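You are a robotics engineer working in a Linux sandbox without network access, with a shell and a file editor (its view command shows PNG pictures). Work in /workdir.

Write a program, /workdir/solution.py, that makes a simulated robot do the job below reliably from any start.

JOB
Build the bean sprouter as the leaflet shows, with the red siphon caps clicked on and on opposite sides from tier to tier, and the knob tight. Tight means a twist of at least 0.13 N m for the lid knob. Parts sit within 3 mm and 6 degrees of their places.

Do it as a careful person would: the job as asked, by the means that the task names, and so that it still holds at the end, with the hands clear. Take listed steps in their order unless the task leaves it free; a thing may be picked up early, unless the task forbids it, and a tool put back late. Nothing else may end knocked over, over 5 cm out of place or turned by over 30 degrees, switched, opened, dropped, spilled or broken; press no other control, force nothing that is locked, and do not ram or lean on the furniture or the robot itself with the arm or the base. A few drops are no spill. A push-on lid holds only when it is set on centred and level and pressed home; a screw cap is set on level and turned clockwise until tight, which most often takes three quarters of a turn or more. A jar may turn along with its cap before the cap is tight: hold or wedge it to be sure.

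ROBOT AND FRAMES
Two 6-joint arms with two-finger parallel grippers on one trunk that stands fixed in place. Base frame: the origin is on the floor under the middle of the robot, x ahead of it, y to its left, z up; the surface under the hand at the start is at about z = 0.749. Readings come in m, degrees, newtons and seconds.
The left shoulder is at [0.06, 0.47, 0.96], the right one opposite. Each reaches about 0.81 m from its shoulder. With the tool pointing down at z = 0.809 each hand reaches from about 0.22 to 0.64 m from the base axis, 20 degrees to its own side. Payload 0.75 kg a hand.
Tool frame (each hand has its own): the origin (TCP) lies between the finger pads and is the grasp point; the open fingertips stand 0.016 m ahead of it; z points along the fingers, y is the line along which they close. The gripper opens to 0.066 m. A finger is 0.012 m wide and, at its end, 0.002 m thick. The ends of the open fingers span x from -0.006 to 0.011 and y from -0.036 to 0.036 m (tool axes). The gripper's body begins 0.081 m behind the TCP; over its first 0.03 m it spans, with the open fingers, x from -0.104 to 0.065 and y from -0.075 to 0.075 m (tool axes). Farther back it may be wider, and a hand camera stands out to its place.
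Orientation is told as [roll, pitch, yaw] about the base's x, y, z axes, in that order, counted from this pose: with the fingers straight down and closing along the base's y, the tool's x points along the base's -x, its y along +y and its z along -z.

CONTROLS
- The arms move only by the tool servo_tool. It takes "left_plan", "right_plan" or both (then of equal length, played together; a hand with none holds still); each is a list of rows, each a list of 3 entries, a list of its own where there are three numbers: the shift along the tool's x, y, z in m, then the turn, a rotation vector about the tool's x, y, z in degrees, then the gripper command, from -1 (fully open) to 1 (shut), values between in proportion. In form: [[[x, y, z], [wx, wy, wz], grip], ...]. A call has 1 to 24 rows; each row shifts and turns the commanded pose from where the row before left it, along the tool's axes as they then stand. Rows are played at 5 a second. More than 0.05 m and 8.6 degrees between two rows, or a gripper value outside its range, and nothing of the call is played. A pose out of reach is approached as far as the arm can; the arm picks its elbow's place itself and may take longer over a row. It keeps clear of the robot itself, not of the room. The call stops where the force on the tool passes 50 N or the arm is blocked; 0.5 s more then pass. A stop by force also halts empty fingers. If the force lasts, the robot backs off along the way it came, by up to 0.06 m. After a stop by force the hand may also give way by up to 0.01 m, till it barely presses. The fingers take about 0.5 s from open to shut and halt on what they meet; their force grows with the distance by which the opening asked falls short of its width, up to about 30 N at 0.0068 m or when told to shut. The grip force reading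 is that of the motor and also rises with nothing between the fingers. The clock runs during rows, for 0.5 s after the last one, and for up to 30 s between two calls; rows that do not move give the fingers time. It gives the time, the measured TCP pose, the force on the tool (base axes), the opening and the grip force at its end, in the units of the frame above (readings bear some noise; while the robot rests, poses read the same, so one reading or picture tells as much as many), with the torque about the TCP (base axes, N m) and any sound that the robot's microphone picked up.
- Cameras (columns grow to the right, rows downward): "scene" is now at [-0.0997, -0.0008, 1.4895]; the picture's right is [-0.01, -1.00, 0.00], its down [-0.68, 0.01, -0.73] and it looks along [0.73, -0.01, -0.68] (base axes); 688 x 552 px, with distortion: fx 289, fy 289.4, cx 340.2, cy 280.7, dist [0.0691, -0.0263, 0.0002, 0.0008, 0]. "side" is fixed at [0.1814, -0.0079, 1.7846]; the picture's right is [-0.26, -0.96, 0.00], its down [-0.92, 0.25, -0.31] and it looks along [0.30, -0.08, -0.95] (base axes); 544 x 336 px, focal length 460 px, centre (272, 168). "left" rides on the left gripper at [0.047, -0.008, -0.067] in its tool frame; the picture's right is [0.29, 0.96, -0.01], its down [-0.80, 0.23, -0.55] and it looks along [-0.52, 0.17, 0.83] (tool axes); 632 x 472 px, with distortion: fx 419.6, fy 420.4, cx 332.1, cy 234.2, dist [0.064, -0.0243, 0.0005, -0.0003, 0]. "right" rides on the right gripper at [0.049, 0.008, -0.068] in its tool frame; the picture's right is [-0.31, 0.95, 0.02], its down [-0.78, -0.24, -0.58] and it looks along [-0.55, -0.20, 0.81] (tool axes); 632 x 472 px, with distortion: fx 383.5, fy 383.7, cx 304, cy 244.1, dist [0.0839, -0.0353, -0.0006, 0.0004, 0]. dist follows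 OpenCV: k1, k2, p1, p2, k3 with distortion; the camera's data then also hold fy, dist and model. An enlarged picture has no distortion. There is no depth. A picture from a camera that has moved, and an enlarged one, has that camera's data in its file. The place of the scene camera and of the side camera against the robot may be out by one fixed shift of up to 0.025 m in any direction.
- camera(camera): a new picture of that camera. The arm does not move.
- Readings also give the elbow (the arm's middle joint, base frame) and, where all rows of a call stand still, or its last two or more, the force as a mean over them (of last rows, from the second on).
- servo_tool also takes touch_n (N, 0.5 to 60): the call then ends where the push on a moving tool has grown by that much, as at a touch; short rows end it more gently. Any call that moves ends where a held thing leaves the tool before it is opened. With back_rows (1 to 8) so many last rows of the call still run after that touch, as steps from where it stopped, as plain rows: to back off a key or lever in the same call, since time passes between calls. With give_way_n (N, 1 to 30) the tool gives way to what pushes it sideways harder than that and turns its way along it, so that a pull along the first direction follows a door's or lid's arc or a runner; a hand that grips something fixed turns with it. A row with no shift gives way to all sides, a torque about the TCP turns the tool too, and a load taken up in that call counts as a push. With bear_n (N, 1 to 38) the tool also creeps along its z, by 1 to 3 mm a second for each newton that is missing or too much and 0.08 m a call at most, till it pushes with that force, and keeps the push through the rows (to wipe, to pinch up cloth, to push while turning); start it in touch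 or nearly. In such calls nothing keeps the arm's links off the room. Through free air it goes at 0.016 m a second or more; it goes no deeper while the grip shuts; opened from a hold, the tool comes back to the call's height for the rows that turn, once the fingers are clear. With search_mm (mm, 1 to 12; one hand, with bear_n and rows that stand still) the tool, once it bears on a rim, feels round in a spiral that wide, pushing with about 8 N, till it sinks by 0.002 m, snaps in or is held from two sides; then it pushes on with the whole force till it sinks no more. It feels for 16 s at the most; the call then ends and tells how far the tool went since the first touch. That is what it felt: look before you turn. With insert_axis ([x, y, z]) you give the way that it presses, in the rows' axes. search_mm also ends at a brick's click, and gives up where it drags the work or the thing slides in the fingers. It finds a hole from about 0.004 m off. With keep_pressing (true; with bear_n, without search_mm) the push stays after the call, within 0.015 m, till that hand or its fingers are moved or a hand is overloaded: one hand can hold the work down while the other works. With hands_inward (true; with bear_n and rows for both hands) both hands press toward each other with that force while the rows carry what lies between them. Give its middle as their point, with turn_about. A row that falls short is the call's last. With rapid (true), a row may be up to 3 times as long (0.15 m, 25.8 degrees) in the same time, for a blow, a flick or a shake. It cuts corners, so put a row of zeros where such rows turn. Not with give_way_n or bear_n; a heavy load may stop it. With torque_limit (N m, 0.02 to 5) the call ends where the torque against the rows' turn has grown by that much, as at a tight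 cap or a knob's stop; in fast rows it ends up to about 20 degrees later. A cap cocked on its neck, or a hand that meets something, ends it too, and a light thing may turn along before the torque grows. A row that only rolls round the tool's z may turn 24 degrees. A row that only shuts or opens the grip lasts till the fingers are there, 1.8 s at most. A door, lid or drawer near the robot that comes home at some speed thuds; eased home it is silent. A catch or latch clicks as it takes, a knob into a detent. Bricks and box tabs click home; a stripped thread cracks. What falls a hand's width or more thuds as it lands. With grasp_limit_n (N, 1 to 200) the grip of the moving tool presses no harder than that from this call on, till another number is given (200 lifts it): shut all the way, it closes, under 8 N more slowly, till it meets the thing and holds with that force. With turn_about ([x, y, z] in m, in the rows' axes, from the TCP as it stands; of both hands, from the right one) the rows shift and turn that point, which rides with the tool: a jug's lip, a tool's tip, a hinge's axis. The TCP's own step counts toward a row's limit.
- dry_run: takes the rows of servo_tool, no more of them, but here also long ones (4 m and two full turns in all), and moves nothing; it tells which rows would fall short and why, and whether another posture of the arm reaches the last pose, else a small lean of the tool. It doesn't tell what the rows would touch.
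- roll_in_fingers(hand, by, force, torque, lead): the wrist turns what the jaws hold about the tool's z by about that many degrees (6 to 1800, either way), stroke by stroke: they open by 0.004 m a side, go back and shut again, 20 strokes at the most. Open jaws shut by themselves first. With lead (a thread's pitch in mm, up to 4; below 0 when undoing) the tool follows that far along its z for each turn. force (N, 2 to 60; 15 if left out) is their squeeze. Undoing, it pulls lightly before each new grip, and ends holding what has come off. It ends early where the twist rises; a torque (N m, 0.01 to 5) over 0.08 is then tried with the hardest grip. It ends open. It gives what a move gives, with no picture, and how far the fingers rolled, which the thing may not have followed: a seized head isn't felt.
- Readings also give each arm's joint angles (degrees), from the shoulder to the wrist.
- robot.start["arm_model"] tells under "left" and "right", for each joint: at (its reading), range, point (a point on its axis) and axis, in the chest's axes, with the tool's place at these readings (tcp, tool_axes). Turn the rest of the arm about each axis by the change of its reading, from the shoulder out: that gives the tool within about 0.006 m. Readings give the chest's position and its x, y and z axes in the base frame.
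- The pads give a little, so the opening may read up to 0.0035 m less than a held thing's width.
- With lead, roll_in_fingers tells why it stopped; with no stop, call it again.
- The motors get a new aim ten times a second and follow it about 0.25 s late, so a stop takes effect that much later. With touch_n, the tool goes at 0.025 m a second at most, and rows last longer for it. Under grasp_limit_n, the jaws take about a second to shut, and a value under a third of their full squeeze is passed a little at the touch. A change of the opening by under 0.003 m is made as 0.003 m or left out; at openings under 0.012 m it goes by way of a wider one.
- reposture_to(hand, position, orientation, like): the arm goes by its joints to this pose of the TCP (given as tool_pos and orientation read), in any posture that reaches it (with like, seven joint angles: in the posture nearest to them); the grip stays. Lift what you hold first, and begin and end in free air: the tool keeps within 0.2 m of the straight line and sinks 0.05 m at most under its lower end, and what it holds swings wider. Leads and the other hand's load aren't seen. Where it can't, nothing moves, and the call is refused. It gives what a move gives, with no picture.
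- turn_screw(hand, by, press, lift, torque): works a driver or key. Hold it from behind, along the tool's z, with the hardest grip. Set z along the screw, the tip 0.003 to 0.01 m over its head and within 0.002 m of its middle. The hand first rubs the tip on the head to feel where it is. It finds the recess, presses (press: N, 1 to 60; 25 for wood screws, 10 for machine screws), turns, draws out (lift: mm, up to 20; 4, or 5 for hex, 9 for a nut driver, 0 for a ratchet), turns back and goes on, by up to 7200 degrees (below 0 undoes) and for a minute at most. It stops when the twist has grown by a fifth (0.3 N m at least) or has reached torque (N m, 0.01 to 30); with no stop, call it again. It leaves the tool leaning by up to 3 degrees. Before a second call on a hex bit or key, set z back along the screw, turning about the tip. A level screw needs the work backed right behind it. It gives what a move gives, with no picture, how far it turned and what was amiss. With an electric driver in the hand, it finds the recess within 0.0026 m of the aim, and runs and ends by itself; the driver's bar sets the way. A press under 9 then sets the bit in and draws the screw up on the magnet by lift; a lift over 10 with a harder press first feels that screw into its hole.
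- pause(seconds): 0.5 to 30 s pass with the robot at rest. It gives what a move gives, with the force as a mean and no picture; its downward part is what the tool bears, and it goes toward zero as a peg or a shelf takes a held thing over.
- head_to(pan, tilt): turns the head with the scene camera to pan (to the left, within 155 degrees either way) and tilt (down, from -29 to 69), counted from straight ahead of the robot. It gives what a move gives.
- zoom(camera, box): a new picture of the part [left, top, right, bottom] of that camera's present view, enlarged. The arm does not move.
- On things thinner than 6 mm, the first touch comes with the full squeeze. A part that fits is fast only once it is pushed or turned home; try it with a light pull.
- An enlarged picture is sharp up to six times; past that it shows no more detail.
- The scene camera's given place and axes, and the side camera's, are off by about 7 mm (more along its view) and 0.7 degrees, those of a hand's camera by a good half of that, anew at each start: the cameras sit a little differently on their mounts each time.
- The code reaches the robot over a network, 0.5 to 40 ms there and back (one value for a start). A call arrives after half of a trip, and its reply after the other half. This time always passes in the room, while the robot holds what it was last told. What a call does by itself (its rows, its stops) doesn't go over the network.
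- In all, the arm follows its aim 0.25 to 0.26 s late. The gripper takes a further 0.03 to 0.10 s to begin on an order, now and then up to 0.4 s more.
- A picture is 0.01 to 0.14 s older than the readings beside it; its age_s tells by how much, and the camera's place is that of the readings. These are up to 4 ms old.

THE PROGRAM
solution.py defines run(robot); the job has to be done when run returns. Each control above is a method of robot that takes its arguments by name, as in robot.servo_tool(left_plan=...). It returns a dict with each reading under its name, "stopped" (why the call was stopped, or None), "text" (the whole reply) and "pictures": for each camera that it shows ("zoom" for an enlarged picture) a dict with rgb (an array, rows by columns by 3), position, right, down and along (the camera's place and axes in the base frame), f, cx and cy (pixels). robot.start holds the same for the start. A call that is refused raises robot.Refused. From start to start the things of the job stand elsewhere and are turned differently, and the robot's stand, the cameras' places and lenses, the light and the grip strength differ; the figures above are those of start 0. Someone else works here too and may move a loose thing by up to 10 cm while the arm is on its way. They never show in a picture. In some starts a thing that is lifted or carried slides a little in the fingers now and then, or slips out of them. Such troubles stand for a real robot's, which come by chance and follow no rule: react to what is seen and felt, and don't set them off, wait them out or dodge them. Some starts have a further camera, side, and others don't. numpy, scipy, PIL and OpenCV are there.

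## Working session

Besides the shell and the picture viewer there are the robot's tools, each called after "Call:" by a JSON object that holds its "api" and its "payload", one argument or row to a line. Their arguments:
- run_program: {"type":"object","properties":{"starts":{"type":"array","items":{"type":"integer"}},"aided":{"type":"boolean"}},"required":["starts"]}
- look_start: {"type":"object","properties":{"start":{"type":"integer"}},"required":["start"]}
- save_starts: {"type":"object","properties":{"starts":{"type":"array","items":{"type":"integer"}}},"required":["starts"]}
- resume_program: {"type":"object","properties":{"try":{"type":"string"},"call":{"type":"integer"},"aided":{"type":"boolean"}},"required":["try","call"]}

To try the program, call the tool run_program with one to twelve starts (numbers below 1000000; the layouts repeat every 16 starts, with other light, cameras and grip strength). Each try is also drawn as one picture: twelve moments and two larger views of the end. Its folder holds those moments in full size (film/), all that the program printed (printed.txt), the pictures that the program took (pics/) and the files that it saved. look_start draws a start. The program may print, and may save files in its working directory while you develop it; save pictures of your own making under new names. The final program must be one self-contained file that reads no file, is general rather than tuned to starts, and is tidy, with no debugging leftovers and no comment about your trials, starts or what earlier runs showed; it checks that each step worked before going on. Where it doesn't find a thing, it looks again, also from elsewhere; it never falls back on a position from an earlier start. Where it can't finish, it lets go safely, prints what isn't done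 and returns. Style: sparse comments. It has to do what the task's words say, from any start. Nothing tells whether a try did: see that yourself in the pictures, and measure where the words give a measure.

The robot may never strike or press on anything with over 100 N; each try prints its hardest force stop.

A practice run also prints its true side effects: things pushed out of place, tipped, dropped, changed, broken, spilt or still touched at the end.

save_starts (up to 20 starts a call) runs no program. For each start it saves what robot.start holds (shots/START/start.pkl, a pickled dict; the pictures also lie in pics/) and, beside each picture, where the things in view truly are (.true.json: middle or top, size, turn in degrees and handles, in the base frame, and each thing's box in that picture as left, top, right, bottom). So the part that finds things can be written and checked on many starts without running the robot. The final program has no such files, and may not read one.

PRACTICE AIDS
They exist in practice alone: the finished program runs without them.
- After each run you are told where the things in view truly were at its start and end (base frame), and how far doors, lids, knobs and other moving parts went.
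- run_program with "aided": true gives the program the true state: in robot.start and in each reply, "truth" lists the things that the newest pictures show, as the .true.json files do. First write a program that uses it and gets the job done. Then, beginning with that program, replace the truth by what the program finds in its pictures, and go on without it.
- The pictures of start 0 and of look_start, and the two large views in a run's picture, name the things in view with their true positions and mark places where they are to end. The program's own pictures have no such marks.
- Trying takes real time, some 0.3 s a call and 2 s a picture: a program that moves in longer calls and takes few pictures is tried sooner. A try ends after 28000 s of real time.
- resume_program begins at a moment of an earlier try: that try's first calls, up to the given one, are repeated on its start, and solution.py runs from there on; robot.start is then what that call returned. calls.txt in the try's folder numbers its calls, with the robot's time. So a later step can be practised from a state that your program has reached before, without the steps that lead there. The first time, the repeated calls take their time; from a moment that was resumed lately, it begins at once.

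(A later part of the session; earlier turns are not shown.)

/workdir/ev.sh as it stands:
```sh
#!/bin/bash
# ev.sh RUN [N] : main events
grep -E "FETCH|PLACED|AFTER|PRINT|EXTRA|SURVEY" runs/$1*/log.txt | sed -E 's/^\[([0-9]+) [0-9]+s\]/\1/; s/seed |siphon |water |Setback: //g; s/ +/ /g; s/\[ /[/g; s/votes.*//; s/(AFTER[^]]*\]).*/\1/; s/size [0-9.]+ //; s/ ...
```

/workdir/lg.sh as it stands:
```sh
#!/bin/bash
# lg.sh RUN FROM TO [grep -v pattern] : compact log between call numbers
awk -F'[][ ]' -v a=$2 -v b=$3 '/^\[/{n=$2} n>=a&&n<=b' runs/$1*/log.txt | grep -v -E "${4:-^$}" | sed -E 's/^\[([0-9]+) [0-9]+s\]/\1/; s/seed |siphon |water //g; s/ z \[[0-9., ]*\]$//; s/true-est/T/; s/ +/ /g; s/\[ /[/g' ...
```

```bash
cd /workdir && ./ev.sh 030_start89 | head -60; cat runs/030_start89/printed.txt
```

```text
7 SURVEY v7 found 14 missing []
26 FETCH basin [467.2 -152.9 796.6] right cost 0.0 [3. 51.9 -3.4] lean 0.0 
40 EXTRA {'stopped': 'stopped in row 5 (right hand): the held thing left the tool; the commanded pose is now the measured one'}
40 PRINT the right arm was stopped: stopped in row 5 (right hand): the held thing left the tool; the commanded pose is now the mea
46 SURVEY v46 found 1 [('basin', array([445., -92., 797.]))] missing []
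46 FETCH basin [444.8 -92.2 797. ] right cost 0.0 [3. -51.8 -3.4] lean 0.0 
72 AFTER basin [0.4 0.4 0. -0.0 -0.0 -0.5]
72 FETCH tray [382.2 236.1 813.8] left cost 0.9 [10.2 -51.8 -3.1] lean 8.0 
101 PLACED tray [0.6 -0.6 -0.0 -0.3 -0.0 -0.1] slip [-0.5 0.6 1.3 0.2 -0.3 0.1]
106 AFTER tray [0.0 -0.1 0.7 -0.1 -0.1 -0.0]
106 FETCH divider [514.4 -370.7 797.0] right cost 0.9 [0. 12.4 3.3] lean 0.0 
148 PLACED divider [1.3 1.0 0.4 0.4 -0.1 0.2] slip [-0.1 -0.0 -0.7 0.6 -0.3 0.0]
153 AFTER divider [-1.4 -2.3 0.2 0.4 8.7 -0.0]
153 PRINT the divider does not sit in its place
159 SURVEY v159 found 0 [] missing []
159 FETCH divider [362.9 -68.9 826.2] right cost 1.4 [0. 12.4 3.3] lean 0.0 
168 PRINT the fingers did not get round the divider
174 SURVEY v174 found 0 [] missing []
174 FETCH divider [364.3 -69.2 820.4 ] right cost 1.4 [0. 12.4 3.3] lean 0.0 
176 PRINT the divider is not where it was
182 SURVEY v182 found 0 [] missing []
182 FETCH divider [364.3 -69.1 820.4] right cost 1.4 [0. 12.4 3.3] lean 0.0 
219 PLACED divider [0.9 -0.3 3.0 0.2 -0.1 0.2] slip [0.1 -0.5 -3.5 0.2 -0.1 -0.0]
224 AFTER divider [-1.5 -0.4 -0.2 -0.3 8.5 0.0]
224 FETCH cap [335.1 -310.3 791.3] right cost 0.4 [2.6 -1.5 1.3] lean 0.0 
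256 PLACED cap [1.8 0.7 1.2 0.1 -0.6 0.0] slip [0.0 -0.1 0.2 1.0 0.3 -0. ]
260 EXTRA {'heard': 'snap'}
263 FETCH tray [510.9 85.4 814.3] left cost 1.5 [-51.8 16.2 -3.9] lean 8.0 
300 PLACED tray [0.5 -1.4 0.1 -0.6 -0.3 -0.0] slip [0.0 0.2 -0.0 -0.1 -0.0 0.0]
305 AFTER tray [0.1 0.3 0.8 0.1 1.4 0.2]
305 FETCH divider [544.3 -304.9 797.1] right cost 1.0 [0. 12.4 3.3] lean 0.0 
441 PLACED divider [0.0 2.5 0.4 0.1 -0.3 -0.1 ] slip [-1.7 -0.0 -0.9 0.1 -0. -0.0]
446 AFTER divider [-0.4 1.1 -0.8 0.9 -5.7 0.1]
446 FETCH cap [405.9 -308.3 791.7] right cost 0.5 [0.7 -2.9 1.3] lean 0.0 
476 PLACED cap [1.3 0.4 0.4 0.3 -0.1 0.1] slip [0.1 -0.0 0.3 1.0 -1.4 -0.0]
481 EXTRA {'heard': 'snap'}
484 FETCH tray [509.9 224.8 814.5] left cost 1.2 [10.2 -51.8 -3.1] lean 8.0 
521 PLACED tray [0.4 -2.2 -0.2 -0.7 -0.3 0.1] slip [-0.5 0.5 1.0 0.0 -0.3 0.1]
526 AFTER tray [-0.1 -0.9 -0.1 -0.0 0.2 0.1]
526 FETCH divider [551.8 -401.6 797.3] right cost 1.1 [0. 12.4 3.3] lean 0.0 
569 PLACED divider [0.0 1.0 0.8 0.2 -0.1 0.2] slip [-0.2 -0.0 -0.8 0.1 0.0 -0.0]
574 AFTER divider [-0.6 -0.5 -0.5 -0.4 5.1 0.2]
574 FETCH cap [401.5 -337.2 791.7] right cost 0.5 [3. 0. 1.3] lean 0.0 
604 PLACED cap [1.9 0.8 0.5 0.2 -0.1 0.0] slip [0.0 -0.0 0.3 1.1 0.0 -0.0]
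608 EXTRA {'heard': 'snap'}
611 FETCH tank [381.6 -455.6 813.6] right cost 0.1 [3. -51.7 -3.4] lean 0.0 
613 PRINT the tank is not where it was
619 SURVEY v619 found 1 [('tank', array([440., -461., 813.]))] missing ['lid knob']
621 SURVEY v621 found 1 [('lid knob', array([523., -489., 795.]))] missing []
621 FETCH tank [440.5 -460.8 813.4] right cost 0.1 [3. -51.7 -3.4] lean 0.0 
655 PLACED tank [-0.0 0.3 -0.3 0.2 -0.0 0.0] slip [0.2 -0.2 -0.3 0.1 -0.1 0.0]
660 AFTER tank [0.0 -0.1 -0.3 -0.1 -0.0 0.0]
660 FETCH cap [370.5 -356.1 791.5 ] right cost 0.4 [2.1 -2.1 1.3] lean 0.0 
690 PLACED cap [0.3 0.2 0.2 0.1 -0. 0.1] slip [0.2 0.0 -0.1 1.5 0.2 -0.0]
695 EXTRA {'heard': 'snap'}
698 FETCH lid [366.0 86.3 785.6] right cost 3.1 [-0.2 -0.3 18.1] lean 16.0 
731 PLACED lid [0.7 1.4 0.5 0.6 -0.2 0.4] slip [-1.0 -0.0 0.6 -0.0 0.0 -0.2]
736 AFTER lid [0.0 0.8 0.8 0.0 0.3 0.1]
736 FETCH lid knob [522.8 -488.9 794.2] right cost 0.1 [0. 0. 1.3] lean 0.0 
771 PLACED lid knob [0.8 0.5 3.3 0.3 0.0 -0.1] slip [-0.0 0.1 0.0 -0.6 0.0 -0.1]
Setback: the right arm was stopped: stopped in row 5 (right hand): the held thing left the tool; the commanded pose is now the measured one
Setback: the divider does not sit in its place
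Setback: the fingers did not get round the divider
Setback: the divider is not where it was
Setback: the water tank is not where it was
The sprouter is built.
```

```bash
cd /workdir && ./ev.sh 030_start82 | grep -B2 -A3 PRINT | head -40
```

```text
54 FETCH tray [476.7 324.9 805.5] left cost 0.0 [54.3 -3. -4.2 ] lean 0.0 
68 EXTRA {'stopped': 'stopped in row 7 (left hand): the held thing left the tool; the commanded pose is now the measured one'}
68 PRINT the left arm was stopped: stopped in row 7 (left hand): the held thing left the tool; the commanded pose is now the measu
74 SURVEY v74 found 1 [('tray', array([479., 324., 805.]))] missing []
74 FETCH tray [333.6 177.1 805.7] left cost 0.0 [54.3 -3. -4.1] lean 0.0 
105 PLACED tray [0.2 -0.8 1.5 -0.2 -0.0 0.0] slip [0.2 0.2 0.1 -0.0 -0.2 -0.0]
--
546 EXTRA {'stopped': 'stopped in row 7 (right hand): the held thing left the tool; the commanded pose is now the measured one', '
546 PLACED lid [23.5 -320.4 71.9 0.1 -0.3 -12.8 ] slip [-0.0 0. 0.3 -0.1 -0.0 0.0]
546 PRINT the right arm was stopped: stopped in row 7 (right hand): the held thing left the tool; the commanded pose is now the me
552 SURVEY v552 found 1 [('lid', array([324., -368., 774.]))] missing []
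552 FETCH lid [323.7 -367.9 773.7 ] right cost 0.1 [-0.7 -2.9 18.0] lean 0.0 
568 PLACED lid [-3.5 0.5 38.3 -0.7 0.5 0.1] slip [-0.3 -0.0 0.0 -0.7 -0.0 0.0]
568 PRINT the lid is not seen over the tank
575 SURVEY v575 found 0 [] missing []
591 PLACED lid [-0.3 -0.0 0.7 0.7 -0.2 0.0] slip [-0.4 0.1 16.4 -0.3 0.1 0.2]
596 AFTER lid [0.7 -0.1 0.5 -0.1 -0.0 -0.1]
--
631 PLACED lid knob [-0.4 0.6 3.1 0.7 -0.5 0.3 ] slip [-0.5 -0.1 -0.3 -0.4 -0.4 -0.0]
636 AFTER lid knob [-0.0 -0.1 1.8 -0.3 0.0 -0.0]
787 PRINT The sprouter is built.
```

```bash
cd /workdir && ls runs/030_start89 | grep -v '^v' ; cat src/d_log.py
```

```text
calls.txt
film
film.png
log.txt
matches.pkl
pics
printed.txt
solution.py


import pickle, traceback
np.set_printoptions(precision=2, suppress=True, linewidth=200)
_log = open('log.txt', 'w'); _D = dict(n=0, calls=0, t=0, view=None, items=[], truth={}); _P = []
_NAMES = {'sprouter basin': BASIN, 'seed tray': TRAY, 'seed divider': DIVIDER, 'water tank': TANK, 'sprouter lid': LID, 'siphon cap': CAP, 'lid knob': KNOB}
def note(*a):
    a = [round(float(x), 2) if isinstance(x, (float, np.floating)) else x for x in a]
    print(f"[{_D['calls']} {_D['t']:.0f}s]", *a, file=_log, flush=True)
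class _Robot:
    def __init__(s, r): s.r = r; s.start = r.start; s.Refused = r.Refused
    def __getattr__(s, name):
        def call(**k):
            _D['calls'] += 1; r = getattr(s.r, name)(**k); _D['t'] = r.get('t', _D['t'])
            extra = {k: v for k, v in r.items() if not k.startswith(('left', 'right', 'chest', 'head')) and k not in ('text', 't', 'pictures', 'truth', 'taken', 'stops so far') and not k.startswith('stopped ') and v}
            if extra: note('   EXTRA', str(extra)[:300])
            if r.get('pictures'): _D['truth'] = r.get('truth') or []; _D['pic'] = list(r['pictures'].values())[0]
            return r
        return call
def _flush():
    v = _D['view']
    if v is None: return
    im = np.uint8(np.clip((np.clip(v.rgb, 0, 255) / 255) ** .75 * 255, 0, 255))
    for shapes, M, col, clear in _D['items']:
        for s in shapes:
            for p in v.pixel(moved(M, v.trace(s, M)[0]))[::2]:
                if abs(p).max() < 5000 and clear[v.index(p)]: cv2.circle(im, tuple((p * 16).astype(int).tolist()), 16, col, -1, cv2.LINE_AA, 4)
    cv2.imwrite(f'v{v.n:04d}.jpg', im[..., ::-1], [1, 90]); _D['view'] = None; _D['items'] = []
def _wrap(cls, name):
    def deco(f):
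        old = getattr(cls, name); setattr(cls, name, lambda self, *a, **k: f(old, self, *a, **k))
    return deco
def _vs_truth(world, thing):
    b = thing.kind.body; c = moved(thing.pose(), np.array([[0, 0, 5.5 if thing.kind is LID else b[:, 2].min() / 2]]) * world.size)[0]
    ts = [t for t in _D['truth'] if _NAMES.get(t['name']) is thing.kind]
    if not ts: return ''
    t = min(ts, key=lambda t: norm(1000 * np.array(t['centre']) - c))
    yaw = np.arctan2(thing.pose()[1, 0], thing.pose()[0, 0]) / DEG
    return f"true-est {np.round(1000 * np.array(t['centre']) - c, 1)} yaw {(t['yaw'] - yaw + 45) % 90 - 45:.1f} tilt {t['tilt']}/{np.arccos(min(1, thing.pose()[2, 2])) / DEG:.1f} z {t.get('foot_top_z')}"
def _newview(old, self, *a, **k):
    _flush(); v = old(self, *a, **k); v.n = _D['calls']; _D['view'] = v; v.pic = _D['pic']; return v
_wrap(World, 'hand_view')(_newview); _wrap(World, 'scene_view')(_newview)
@_wrap(World, 'match')
def _(old, self, view, thing, *a, **k):
    M0, S0 = self.belief.predict(self.in_view(view, thing)); m = old(self, view, thing, *a, **k)
    if m.shown > .03 and view.size[0] < 900:
        note(f"   v{view.n} {view.arm.name if view.arm else 'scene'} {thing.kind.name}{' held' if thing.base in self.arms else ''} q{m.quality:.2f} s{m.shown:.2f} z{m.surprise:.1f}", gap(inv(M0) @ m.pose, np.eye(4)) / spread(1, 1, 1, 1), _vs_truth(self, thing))
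        _P.append((view.n, thing.kind.name, thing.base in self.arms, M0, S0, m.pose, m.quality, thing.block.start, view.arm and view.arm.name, [a.q for a in self.arms], np.packbits(view.clear)))
    if view is _D['view'] and (m.quality > .75 or view.size[0] < 900): _D['items'].append((thing.kind.shapes, m.pose, (255, 0, 255) if m.quality > .6 else (255, 255, 0), view.clear))
    return m
@_wrap(Arm, 'lower')
def _(old, self, T, *a, **k):
    _D['trace'] = (T, [])
    try: return old(self, T, *a, **k)
    finally: note('   lower', ' '.join(_D.pop('trace')[1]))
@_wrap(Arm, 'settle')
def _(old, self, T, *a, **k):
    _D['trace'] = (T, []); r = old(self, T, *a, **k); tr = _D.pop('trace')[1]
    if tr: note('   settle', ' '.join(tr))
    return r
@_wrap(Arm, 'read')
def _(old, self, r):
    old(self, r)
    if 'twist' in _D and 'trace' not in _D: _D['twist'].append(f'{self.q[5] / DEG:.0f}/{self.force[2]:.0f}N/{self.twist:.2f}' + ('o' if self.opening else ''))
    if 'trace' in _D:
        e = gap(self.pose(), _D['trace'][0]); _D['trace'][1].append(f'({e[0]:.1f},{e[1]:.1f},{e[2]:.1f}|{norm(e[3:]) / DEG:.1f}|{self.force[2]:.0f}N{norm(self.force[:2]):.0f})')
@_wrap(Job, 'fetch')
def _(old, self, p):
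    t = p.thing
    note('FETCH', t.kind.name, t.pose()[:3, 3], 'size', f'{self.world.size:.4f}', p.arm.name, 'cost', p.cost, p.hold[:3, 3], 'lean', np.arccos(np.clip(-p.hold[2, 2], -1, 1)) / DEG, 'votes', t.votes)
@_wrap(Job, 'insert')
def _(old, self, arm, base, rest):
    try: old(self, arm, base, rest)
    finally: arm.held and note('PLACED', arm.held.kind.name, gap(arm.held.pose(), base.pose() @ scaled(rest, self.world.size)) / spread(1, 1, 1, 1), 'slip', self.belief.x[arm.held.block] / spread(1, 1, 1, 1))
@_wrap(Job, 'inspect')
def _(old, self, arm, thing):
    try: old(self, arm, thing)
    finally: note('AFTER', thing.kind.name, self.belief.x[thing.block] / spread(1, 1, 1, 1), thing.votes if thing.votes.any() else '')
@_wrap(Arm, 'press')
def _(old, self, *a):
    _D['trace'] = (self.pose(), [])
    try: return old(self, *a)
    finally: note('   press', ' '.join(_D.pop('trace')[1]))
@_wrap(Job, 'tighten')
def _(old, self):
    _D['twist'] = []
    try: return old(self)
    finally: note('TWIST', ' '.join(_D.pop('twist')))
@_wrap(Job, 'square_up')
def _(old, self, arm):
    note('SQUARE'); _D['trace'] = (arm.pose(), [])
    try: return old(self, arm)
    finally: note('SQUARED', ' '.join(_D.pop('trace')[1]), gap(self.top.root().pose(), self.top.pose()) / spread(1, 1, 1, 1), 'twist', arm.twist)
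@_wrap(World, 'survey')
def _(old, self, view, *a, **k):
    m = list(self.missing); old(self, view, *a, **k)
    note('SURVEY', f'v{view.n}', 'found', len(m) - len(self.missing), [(t.kind.name, t.pose()[:3, 3].round()) for t in m if t in self.things] if len(m) < 8 else '', 'missing', [t.kind.name for t in self.missing])
_print = print
def print(*a, **k):
    if 'file' not in k: note('PRINT', *a)
    _print(*a, **k)
_run = run
def run(robot):
    try: _run(_Robot(robot))
    except Exception: note(traceback.format_exc()); raise
    finally: _flush(); pickle.dump(_P, open('matches.pkl', 'wb'))
```

```bash
cd /workdir && cat src/s4*.py
```

```text
# ---------------------------------------------------------------- the arms

UPPER_ARM, FOREARM, HAND = (59.6, 0, 300), 300, 199.7
JOINT_RANGE = DEG * np.array([[-175, -104, 2, -175, -105, -175], [175, 70, 178, 175, 126, 175]])
FINGER = np.r_[cuboid((-1.1, 8.75), (-0.1, 1.85), [15]), cuboid((-17, 17.7), (4.3, 21.8), [-30])]
FINGER_ROOT = np.r_[FINGER[4:], cuboid((-22, 30), (3, 26), (-45, -81))]
PALM = [cuboid((-35, 35), (-75, 75), (-81, -115)), cuboid((-104, 65), (-25, 25), (-81, -140)),
        cuboid((38, 66), (-28, 28), (-62, -85)), cuboid((-32, 32), (-32, 32), (-115, -230))]


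def both_fingers(points, width):
    return [(points + [0, width / 2, 0]) * [1, side, 1] for side in (1, -1)]


def links(q):
    """Elbow, wrist and tool poses from the shoulder."""
    q = np.moveaxis(q, -1, 0)
    elbow = turn(z=q[0]) @ turn(y=q[1]) @ shift(*UPPER_ARM)
    wrist = elbow @ turn(y=q[2]) @ shift(z=FOREARM) @ turn(z=q[3])
    return elbow, wrist, wrist @ turn(y=q[4]) @ turn(z=q[5]) @ shift(z=HAND)


def angles(T):
    """Joint angles for a tool pose from the shoulder, and how far the wrist has to reach."""
    x, y, z = np.moveaxis(T[..., :3, 3] - HAND * T[..., :3, 2], -1, 0)
    reach, upper = np.sqrt(x * x + y * y + z * z), norm(UPPER_ARM)
    d, pan, lean = np.clip(reach, 100, 600), np.arctan2(y, x), np.arctan2(np.hypot(x, y), z)
    lift = lean - np.arccos((upper ** 2 + d * d - FOREARM ** 2) / (2 * upper * d)) - np.arcsin(UPPER_ARM[0] / upper)
    slope = lean + np.arccos((FOREARM ** 2 + d * d - upper ** 2) / (2 * FOREARM * d))
    W = np.moveaxis(turn(y=-slope) @ turn(z=-pan) @ T, (-2, -1), (0, 1))
    return vector(pan, lift, slope - lift, np.arctan2(W[1, 2], W[0, 2]), np.arccos(np.clip(W[2, 2], -1, 1)),
                  np.arctan2(W[2, 1], -W[2, 0])), reach


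def loads(q):
    """Gravity's lever at each joint, in m."""
    elbow, wrist, tool = links(q)
    outward = vector(np.cos(q[..., 0]), np.sin(q[..., 0]), 0)
    hand = 90 * tool[..., :3, 2]
    e, w, h = [np.sum(p * outward, -1) for p in (elbow[..., :3, 3], wrist[..., :3, 3], hand)]
    roll, pitch = [np.sum(np.cross(UP, hand) * wrist[..., :3, axis], -1) for axis in (2, 1)]
    return vector(0, 0.42 * e + 0.58 * w + 0.3 * h, w - e + 0.5 * h, roll, pitch, 0) / 1000


def pace(cost):
    """Fractional path indices of rows that speed up and slow down gently."""
    run = np.r_[0, np.cumsum(cost + 1e-9)]
    for n in itertools.count(1):
        speed = np.minimum(np.minimum(np.arange(1, n + 1) / 3, np.arange(n, 0, -1) / 4), 1)
        if speed.sum() >= run[-1]:
            return np.interp(np.cumsum(speed) / speed.sum() * run[-1], run, np.arange(len(run)))


class Arm:
    """One arm. `q` is what the motors read, `aim` what they are told, `pose` where the tool truly is."""

    FRICTION = DEG * np.array([0.1, 1.0, 0.28, 0.08, 0.05, 0.15])
    TAKE_UP = np.array([0.7, 5, 1.5, 0.5, 0.5, 0.7])
    DROOP = DEG * np.array([0, 0.6, 0, 0, 0, 0])
    ROLL = DEG * np.eye(6)[5]
    STIFFNESS = 1000 * np.array([43, 265, 227, 78, 37, 10.4])

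    def __init__(self, robot, belief, name):
        self.robot, self.belief, self.name = robot, belief, name
        self.side = 1 if name == 'left' else -1
        self.shoulder = shift(60, 470 * self.side, 960)
        self.offset = belief.add(DEG * np.array([1.5, 1.5, 1.5, 2.5, 2.5, 2.5]))
        self.sag = belief.add(DEG * np.array([0.01, 3, 2, 6, 5, 0.01]))
        self.tip = belief.add(spread(0.7, 0.7, 0.2, 0.2))
        self.mount = belief.add(spread(4, 4, 0.3, 0.3))
        self.drift = belief.add(spread(0.1, 0.1, 0.01, 0.01))
        self.read(robot.start)
        self.bracket = inv(self.stated) @ View(robot.start['pictures'][name], 1).stated
        self.aim, self.lead, self.relaxed = self.q.copy(), np.zeros(6), np.zeros(6)
        self.opening, self.held, self.clicked, self.adrift, self.idle = self.width, None, False, False, 2

    def read(self, reply):
        def reading(key):
            return np.array(reply[f'{self.name}_{key}'])
        R = Rotation.from_euler('xyz', reading('orientation'), degrees=True).as_matrix()
        self.stated = frame(1000 * reading('tool_pos'), R) @ DOWN
        self.q = angles(inv(self.shoulder) @ self.stated)[0]
        self.force, self.twist, self.width = reading('force'), reading('torque')[2], 1000 * reading('gripper_width')

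    def pose(self, x=None, q=None):
        x, q = self.belief.x if x is None else x, self.q if q is None else q
        tool = links(q + x[..., self.offset] + x[..., self.sag] * loads(q))[2]
        return self.shoulder @ tool @ self.flex(x)

    def flex(self, x):
        return nudge(shift(z=-HAND), x[..., self.drift]) @ nudge(shift(z=HAND), x[..., self.tip])

    def lens(self, x):
        return nudge(self.bracket, x[..., self.mount])

    def bodies(self):
        return both_fingers(FINGER, self.width) + both_fingers(FINGER_ROOT, self.width) + PALM

    def solve(self, T):
        """Motor angles for a true tool pose, and the room left to the nearest limit of the arm."""
        x = self.belief.x
        true, reach = angles(inv(self.shoulder) @ T @ inv(self.flex(x)))
        q = true
        for _ in range(3):
            q = true - x[self.offset] - x[self.sag] * loads(q)
        room = np.minimum(q - JOINT_RANGE[0], JOINT_RANGE[1] - q).min(-1) / DEG
        return np.clip(q, *JOINT_RANGE), np.minimum(2 * room, np.minimum(597 - reach, reach - 150))

    def play(self, aims, speed=40):
        """Sends the motors' aim along a path of joint angles, at up to `speed` mm a row."""
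        aims = np.vstack([self.aim, aims])
        poses = links(aims)[2]
        steps = gap(poses[1:], poses[:-1])
        at = pace(np.maximum(norm(steps[:, :3], axis=1) / speed, norm(steps[:, 3:], axis=1) / (8 * DEG)))
        aims = np.array([np.interp(at, np.arange(len(aims)), joint) for joint in aims.T]).T
        for part in np.array_split(aims, -(-len(aims) // 24)):
            poses = links(np.vstack([self.aim, part]))[2]
            grip = float(np.clip(1 - self.opening / 33, -1, 1))
            rows = [[(d[:3] / 1000).tolist(), (d[3:] / DEG).tolist(), grip]
                    for d in gap(inv(poses[:-1]) @ poses[1:], np.eye(4))]
            reply = self.robot.servo_tool(**{f'{self.name}_plan': rows})
            self.read(reply)
            self.aim = part[-1]
            for sound in re.findall('snap|click|pop', str(reply.get('heard'))):
                self.clicked = sound != 'pop'
            if reply['stopped']:
                self.aim, self.lead, self.adrift = self.q.copy(), np.zeros(6), True
                raise Trouble(f"the {self.name} arm was stopped: {reply['stopped']}")

    def leads(self, steps):
        """How far the aim has to run ahead of each joint to overcome its friction."""
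        leads = []
        for step in steps:
            self.lead = np.clip(self.lead + self.TAKE_UP * step, -self.FRICTION, self.FRICTION)
            leads.append(self.lead)
        return np.array(leads)

    def follow(self, path, speed, afresh=False):
        bias = self.aim - self.q - self.lead
        if afresh:
            bias = np.linspace(bias, -self.DROOP, len(path))
        self.play(path + bias + self.leads(np.diff(np.vstack([self.q, path]), axis=0)), speed)

    def line(self, A, B):
        return self.solve(nudge(A, np.linspace(0, 1, 41)[1:, None] * gap(B, A)))[0]

    def move(self, T, speed=15):
        self.follow(self.line(self.pose(), T), speed)

    def travel(self, T, height):
        """To T by way of the given height."""
        A = self.pose()
        up, down = [shift(z=max(height - end[2, 3], 0)) @ end for end in (A, T)]
        up, down = self.line(A, up), self.line(down, T)
        self.follow(np.r_[up, np.linspace(up[-1], down[0], 40), down], 42, afresh=True)
        self.belief.reset(self.drift, spread(0.7, 0.7, 0.2, 0.2))
        self.idle = np.clip(self.force[2], 1, 10)
        if self.adrift:
            self.aim, self.adrift = self.q + self.lead - self.DROOP, False

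    def rise(self, height):
        goal = shift(z=height) @ self.pose()
        for _ in range(3):
            if goal[2, 3] - self.pose()[2, 3] > 8:
                self.move(goal)

    def settle(self, T, tolerance):
        """Corrects all but the height, until the tool is in line with T."""
        for _ in range(4):
            error = gap(self.pose(), T)
            if max(norm(error[:2]), norm(error[3:] * [30, 30, 60])) < tolerance or self.force[2] - self.idle > 14:
                break
            self.follow([self.q + 0.8 * (self.solve(shift(z=error[2]) @ T)[0] - self.q)], 40)

    def give(self, force):
        """The change of aim that adds this force to what the tool exerts."""
        places = links(self.q + 1e-5 * np.eye(7, 6, -1))[2][:, :3, 3]
        return (places[1:] - places[0]) @ force * 1e5 / self.STIFFNESS

    def lower(self, T, step, force, steer_to=0.0):
        """Sinks to T, or until it pushes with that force. Returns the height that is left."""
        stalls, before = 0, np.inf
        for _ in range(70):
            height = self.pose()[2, 3] - T[2, 3]
            stalls = stalls + 1 if before - height < 0.25 * min(step, height) else 0
            if stalls == 0:
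                self.relaxed = self.aim - self.q
            if height < 0.5 or self.force[2] - self.idle > force or 3 * stalls > force + 12:
                break
            here, below = self.solve(shift(z=[height, height - np.clip(height, 1, step)]) @ T)[0]
            if stalls > 1:
                self.play([self.aim + self.give(-3 * UP)])
            else:
                self.follow([self.q + below - here + 0.7 * (here - self.q) * (height > steer_to)], 40)
            before = height
        return height

    def bear(self, force, roll=0.0):
        """One step toward pushing straight down with that force, while the tool rolls by so many degrees."""
        excess = self.force - np.clip(self.force, [-9, -9, force], [9, 9, force])
        self.play([self.aim + self.give(np.clip(0.6 * excess, -4, 4)) + roll * self.ROLL])

    def press(self, force, depth):
        """Pushes harder step by step, until something clicks."""
        floor = self.pose()[2, 3] - depth
        for _ in range(force // 3):
            if not self.clicked and self.pose()[2, 3] > floor:
                self.bear(force)

    def ease(self):
        self.play([self.q + self.relaxed])

    def grip(self, opening):
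        self.opening = opening
        self.play([self.aim])
```

```bash
cd /workdir && W=260 ./lg.sh 030_start89 125 225
```

```text
126 lower (-1.3,-0.6,8.6|0.6|3N1) (0.3,0.2,-0.2|0.5|2N1)
127 v127 scene basin q1.00 s0.34 z0.4 [0.22 0.01 -0.11 -0. -0.01 0.01] T [2.7 -1.8 2.6] yaw -0.6 tilt 0/0.0
127 v127 scene divider held q0.95 s0.63 z0.6 [-0.05 -0.29 0.23 0.13 -0.01 -0.01] T [1.9 -2.9 0.7] yaw -0.4 tilt 1/0.4
127 v127 scene tray q1.00 s0.69 z0.3 [0.07 0.11 0. 0.01 -0.01 -0.02] T [1.5 -1.7 2.1] yaw -0.6 tilt 0/0.2
128 v128 right divider held q0.84 s0.31 z1.1 [0.04 0.3 -0.05 -0.08 -0.22 0.01] T [1.9 -3. 0.3] yaw -0.4 tilt 1/0.6
128 v128 right tray q0.85 s0.47 z2.8 [-0.17 -0.77 0.34 -0.07 0.07 0.03] T [1.7 -1.6 1.9] yaw -0.6 tilt 0/0.2
130 lower (0.1,0.2,0.7|0.2|2N3) (-0.1,-0.2,-0.5|0.2|2N0)
148 lower (-0.4,-0.3,40.3|0.2|2N2) (0.1,0.5,38.7|0.3|1N1) (-0.9,0.3,35.9|0.2|2N1) (-0.4,0.1,33.8|0.2|1N1) (-0.3,-0.1,30.9|0.2|2N1) (0.2,0.4,28.1|0.2|2N2) (0.1,0.2,25.7|0.2|1N2) (0.1,0.1,23.6|0.2|3N2) (0.5,-0.2,19.9|0.2|2N3) (0.6,-0.0,18.0|0.1|3N1) (0.6,0.0,15.
148 PLACED divider [1.37 1.02 0.4 0.44 -0.19 0.22] slip [-0.11 -0.01 -0.73 0.65 -0.36 0.03]
152 v152 scene basin q1.00 s0.34 z0.2 [0.19 0.03 -0.08 -0. -0. 0.07] T [2.7 -1.8 2.7] yaw -0.6 tilt 0/0.0
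152 v152 scene tray q1.00 s0.78 z1.1 [-0.73 -0.1 0.03 0.01 -0.01 -0.11] T [2.7 -1.6 2.2] yaw -0.7 tilt 0/0.2
153 v153 right tray q0.88 s0.51 z3.0 [-0.35 -0.8 -0.26 -0.14 0.09 0.07] T [2. -1.7 2.1] yaw -0.6 tilt 0/0.2
153 v153 right divider q0.62 s0.53 z2.5 [-0.95 -1. 3.48 -0.3 0.55 0.12] T [3.4 -0.7 1.5] yaw -0.6 tilt 0/0.2
153 v153 right divider q0.95 s0.55 z4.0 [-1.65 -0. -0.44 -0.17 8.36 0.02] T [3.4 -0.7 1.5] yaw -0.6 tilt 0/0.2
153 v153 right divider q1.00 s0.52 z1.5 [-1.6 -2.34 -0.2 0.49 8.48 -0.16] T [3.4 -0.7 1.5] yaw -0.6 tilt 0/0.2
153 AFTER divider [-1.49 -2.35 0.28 0.48 8.75 -0.01] 
153 PRINT Setback: the divider does not sit in its place
159 SURVEY v159 found 0 [] missing []
159 FETCH divider [362.99 -68.97 826.28] size 0.9651 right cost 1.4 [0. 12.44 3.31] lean 0.0 votes [0. 0. 0. 0.]
161 v161 right divider q0.96 s1.00 z6.3 [-2.04 -2.91 -16.8 4.78 5.62 -0.39] T [0.1 -2.9 1.1] yaw -0.7 tilt 0/8.9
161 v161 right divider q0.97 s1.00 z6.5 [-1.95 -8.17 -16.16 5.31 5.65 -0.41] T [0.1 -2.9 1.1] yaw -0.7 tilt 0/8.9
164 lower (-3.2,-1.8,12.8|1.7|2N1) (-0.9,-0.4,2.7|0.5|2N1) (-0.9,-0.7,-2.4|0.4|2N3)
165 v165 right divider q0.62 s0.39 z1.7 [-0.39 1.67 -2.03 -2.9 0.19 0.2 ] T [-1.5 -3.6 5.4] yaw -0.5 tilt 0/12.8
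165 v165 right divider q0.62 s0.40 z1.4 [-0.71 1.58 -3.61 -2.86 0.13 0.2 ] T [-1.5 -3.6 5.4] yaw -0.5 tilt 0/12.8
166 settle (0.7,0.6,23.8|0.8|-3N7)
168 lower (0.5,1.1,19.8|0.3|1N2) (1.3,1.7,19.3|0.6|15N5)
168 PRINT Setback: the fingers did not get round the divider
174 SURVEY v174 found 0 [] missing []
174 FETCH divider [364.36 -69.22 820.4 ] size 0.9651 right cost 1.4 [0. 12.44 3.31] lean 0.0 votes [0. 0. 0. 0.]
176 v176 right divider q0.54 s1.00 z1.5 [0.15 -0.29 -4.34 -0.01 0.23 0.26] T [-3.1 -3.8 6.8] yaw -0.6 tilt 0/12.7
176 v176 right divider q0.95 s1.00 z7.2 [0.25 -0.7 -2.73 0.26 3.97 0.23] T [-3.1 -3.8 6.8] yaw -0.6 tilt 0/12.7
176 PRINT Setback: the divider is not where it was
182 SURVEY v182 found 0 [] missing []
182 FETCH divider [364.37 -69.15 820.44] size 0.9651 right cost 1.4 [0. 12.44 3.31] lean 0.0 votes [0. 0. 0. 0.]
184 v184 right divider q0.60 s1.00 z7.2 [0.03 -1.91 -3.94 0.13 3.88 0.17] T [-3.1 -3.8 6.8] yaw -0.6 tilt 0/12.7
184 v184 right divider q0.57 s1.00 z6.2 [0.04 -1.92 -4.05 0.17 3.36 0.13] T [-3.1 -3.8 6.8] yaw -0.6 tilt 0/12.7
186 lower (-1.7,-0.2,9.1|0.9|2N1) (-0.2,0.5,0.4|0.3|2N1)
187 v187 right divider q0.55 s0.40 z0.9 [0.54 0.52 1.03 -0.09 -0.27 -0.04] T [-2.6 -4.1 5.4] yaw -0.8 tilt 0/13.7
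187 v187 right divider q0.55 s0.40 z0.7 [0.67 0.61 1.45 -0.15 -0.25 0.05] T [-2.6 -4.1 5.4] yaw -0.8 tilt 0/13.7
191 lower (-0.4,0.3,16.0|0.3|2N2) (1.4,1.0,9.7|0.5|3N1) (0.3,0.2,1.7|0.1|2N1) (0.0,0.1,-0.4|0.2|2N2)
194 v194 right divider held q0.82 s0.28 z3.1 [-0.74 0.23 2.76 0.09 0.54 0.25] T [1.4 -2.9 5.3] yaw -1.1 tilt 13/13.3
194 width 1.7 MEM ['235644', '213372']
196 v196 scene basin q0.91 s0.34 z4.5 [1.94 -0.05 -0.23 -0. -0.01 -0.04] T [4.6 -2. 2. ] yaw 0.3 tilt 0/0.0
196 v196 scene basin q1.00 s0.33 z1.0 [2.44 -0.05 -0.07 -0. -0. 0.42] T [4.6 -2. 2. ] yaw 0.3 tilt 0/0.0
196 v196 scene divider held q0.90 s0.58 z1.3 [-0.9 0.42 1.15 -0.61 0.31 -0.14] T [2.3 -2.1 3. ] yaw -0.8 tilt 2/1.0
196 v196 scene tray q0.90 s0.73 z3.1 [-1.42 -0.25 0.13 0.02 -0.03 -0.22] T [4.9 -1.9 4.5] yaw -1.0 tilt 3/0.2
197 v197 right divider held q0.86 s0.28 z1.7 [-0.03 -0.01 0.1 0.29 -0.8 -0.07] T [1.6 -1.7 1. ] yaw -0.7 tilt 2/0.3
197 v197 right tray q0.76 s0.55 z1.2 [-0.83 -0.2 -0.54 -0.06 0.15 0.11] T [3.5 -2. 4.4] yaw -0.8 tilt 3/0.2
200 lower (-3.4,-1.2,9.2|0.9|2N6) (0.1,0.8,0.9|0.3|2N2) (0.9,-0.1,-1.4|0.2|1N1)
201 v201 scene basin q1.00 s0.34 z0.5 [-0.17 0.03 -0.05 -0. -0. -0.02] T [2. -1.8 2.1] yaw -0.1 tilt 0/0.0
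201 v201 scene divider held q1.00 s0.35 z1.7 [-0.11 -0.96 -0.28 0.45 -0.23 0.08] T [1.1 -2. 1. ] yaw -0.9 tilt 1/0.4
201 v201 scene tray q0.86 s0.72 z0.9 [-0.28 -0.03 0.12 0.01 -0.01 -0.09] T [3.7 -2. 4.2] yaw -0.8 tilt 3/0.2
202 v202 right divider held q0.93 s0.28 z1.5 [-0.02 0.42 0.01 -0.03 -0.44 -0.05] T [1.2 -2.5 0.9] yaw -1.0 tilt 1/0.8
202 v202 right tray q0.75 s0.47 z1.6 [-0.23 -0.41 -0.13 -0.08 0.03 0.16] T [3.4 -2.1 4. ] yaw -0.8 tilt 3/0.2
204 lower (0.5,0.7,3.1|0.3|2N1) (-0.6,-0.1,-2.0|0.1|2N4)
219 lower (-0.8,0.3,38.5|0.2|2N2) (-0.1,0.7,36.9|0.3|2N1) (-0.5,-0.2,33.7|0.5|2N2) (-0.0,-1.3,30.5|0.3|2N2) (0.4,-1.2,28.2|0.4|2N1) (0.7,0.6,26.6|0.4|2N1) (0.3,0.3,24.0|0.2|2N1) (0.2,0.6,21.9|0.3|2N2) (0.5,0.1,20.0|0.3|2N2) (0.5,0.0,17.2|0.4|3N1) (0.9,0.3,14.8
219 PLACED divider [0.9 -0.33 3.06 0.24 -0.16 0.23] slip [0.15 -0.57 -3.5 0.28 -0.14 -0.03]
223 v223 scene basin q1.00 s0.35 z0.2 [-0.1 0.03 -0.07 -0. -0. -0.07] T [2.3 -1.7 2.1] yaw -1.1 tilt 0/0.0
223 v223 scene tray q0.84 s0.76 z1.6 [1.08 0.41 0.15 0.01 -0.01 0.04] T [2.7 -2.1 4.3] yaw -0.8 tilt 3/0.2
224 v224 right tray q0.71 s0.49 z0.6 [0.08 0.1 0.05 -0.01 -0.02 0.09] T [3.8 -1.7 4.2] yaw -0.8 tilt 3/0.2
224 v224 right divider q0.55 s0.53 z1.7 [-0.88 0.08 3.23 -0.06 0.04 0.05] T [4.2 -1.6 4.3] yaw -0.8 tilt 3/0.2
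224 v224 right divider q1.00 s0.54 z4.1 [-1.62 -0.14 -0.51 -0.97 8.55 0.1 ] T [4.2 -1.6 4.3] yaw -0.8 tilt 3/0.2
224 v224 right divider q0.98 s0.54 z1.5 [-1.56 -0.06 -0.31 -1.29 8.69 0.17] T [4.2 -1.6 4.3] yaw -0.8 tilt 3/0.2
224 AFTER divider [-1.56 -0.43 -0.27 -0.38 8.52 0.08] 
224 FETCH cap [335.14 -310.38 791.39] size 0.9654 right cost 0.46 [2.6 -1.5 1.38] lean 0.0 votes [0. 0. 0. 0.]
```

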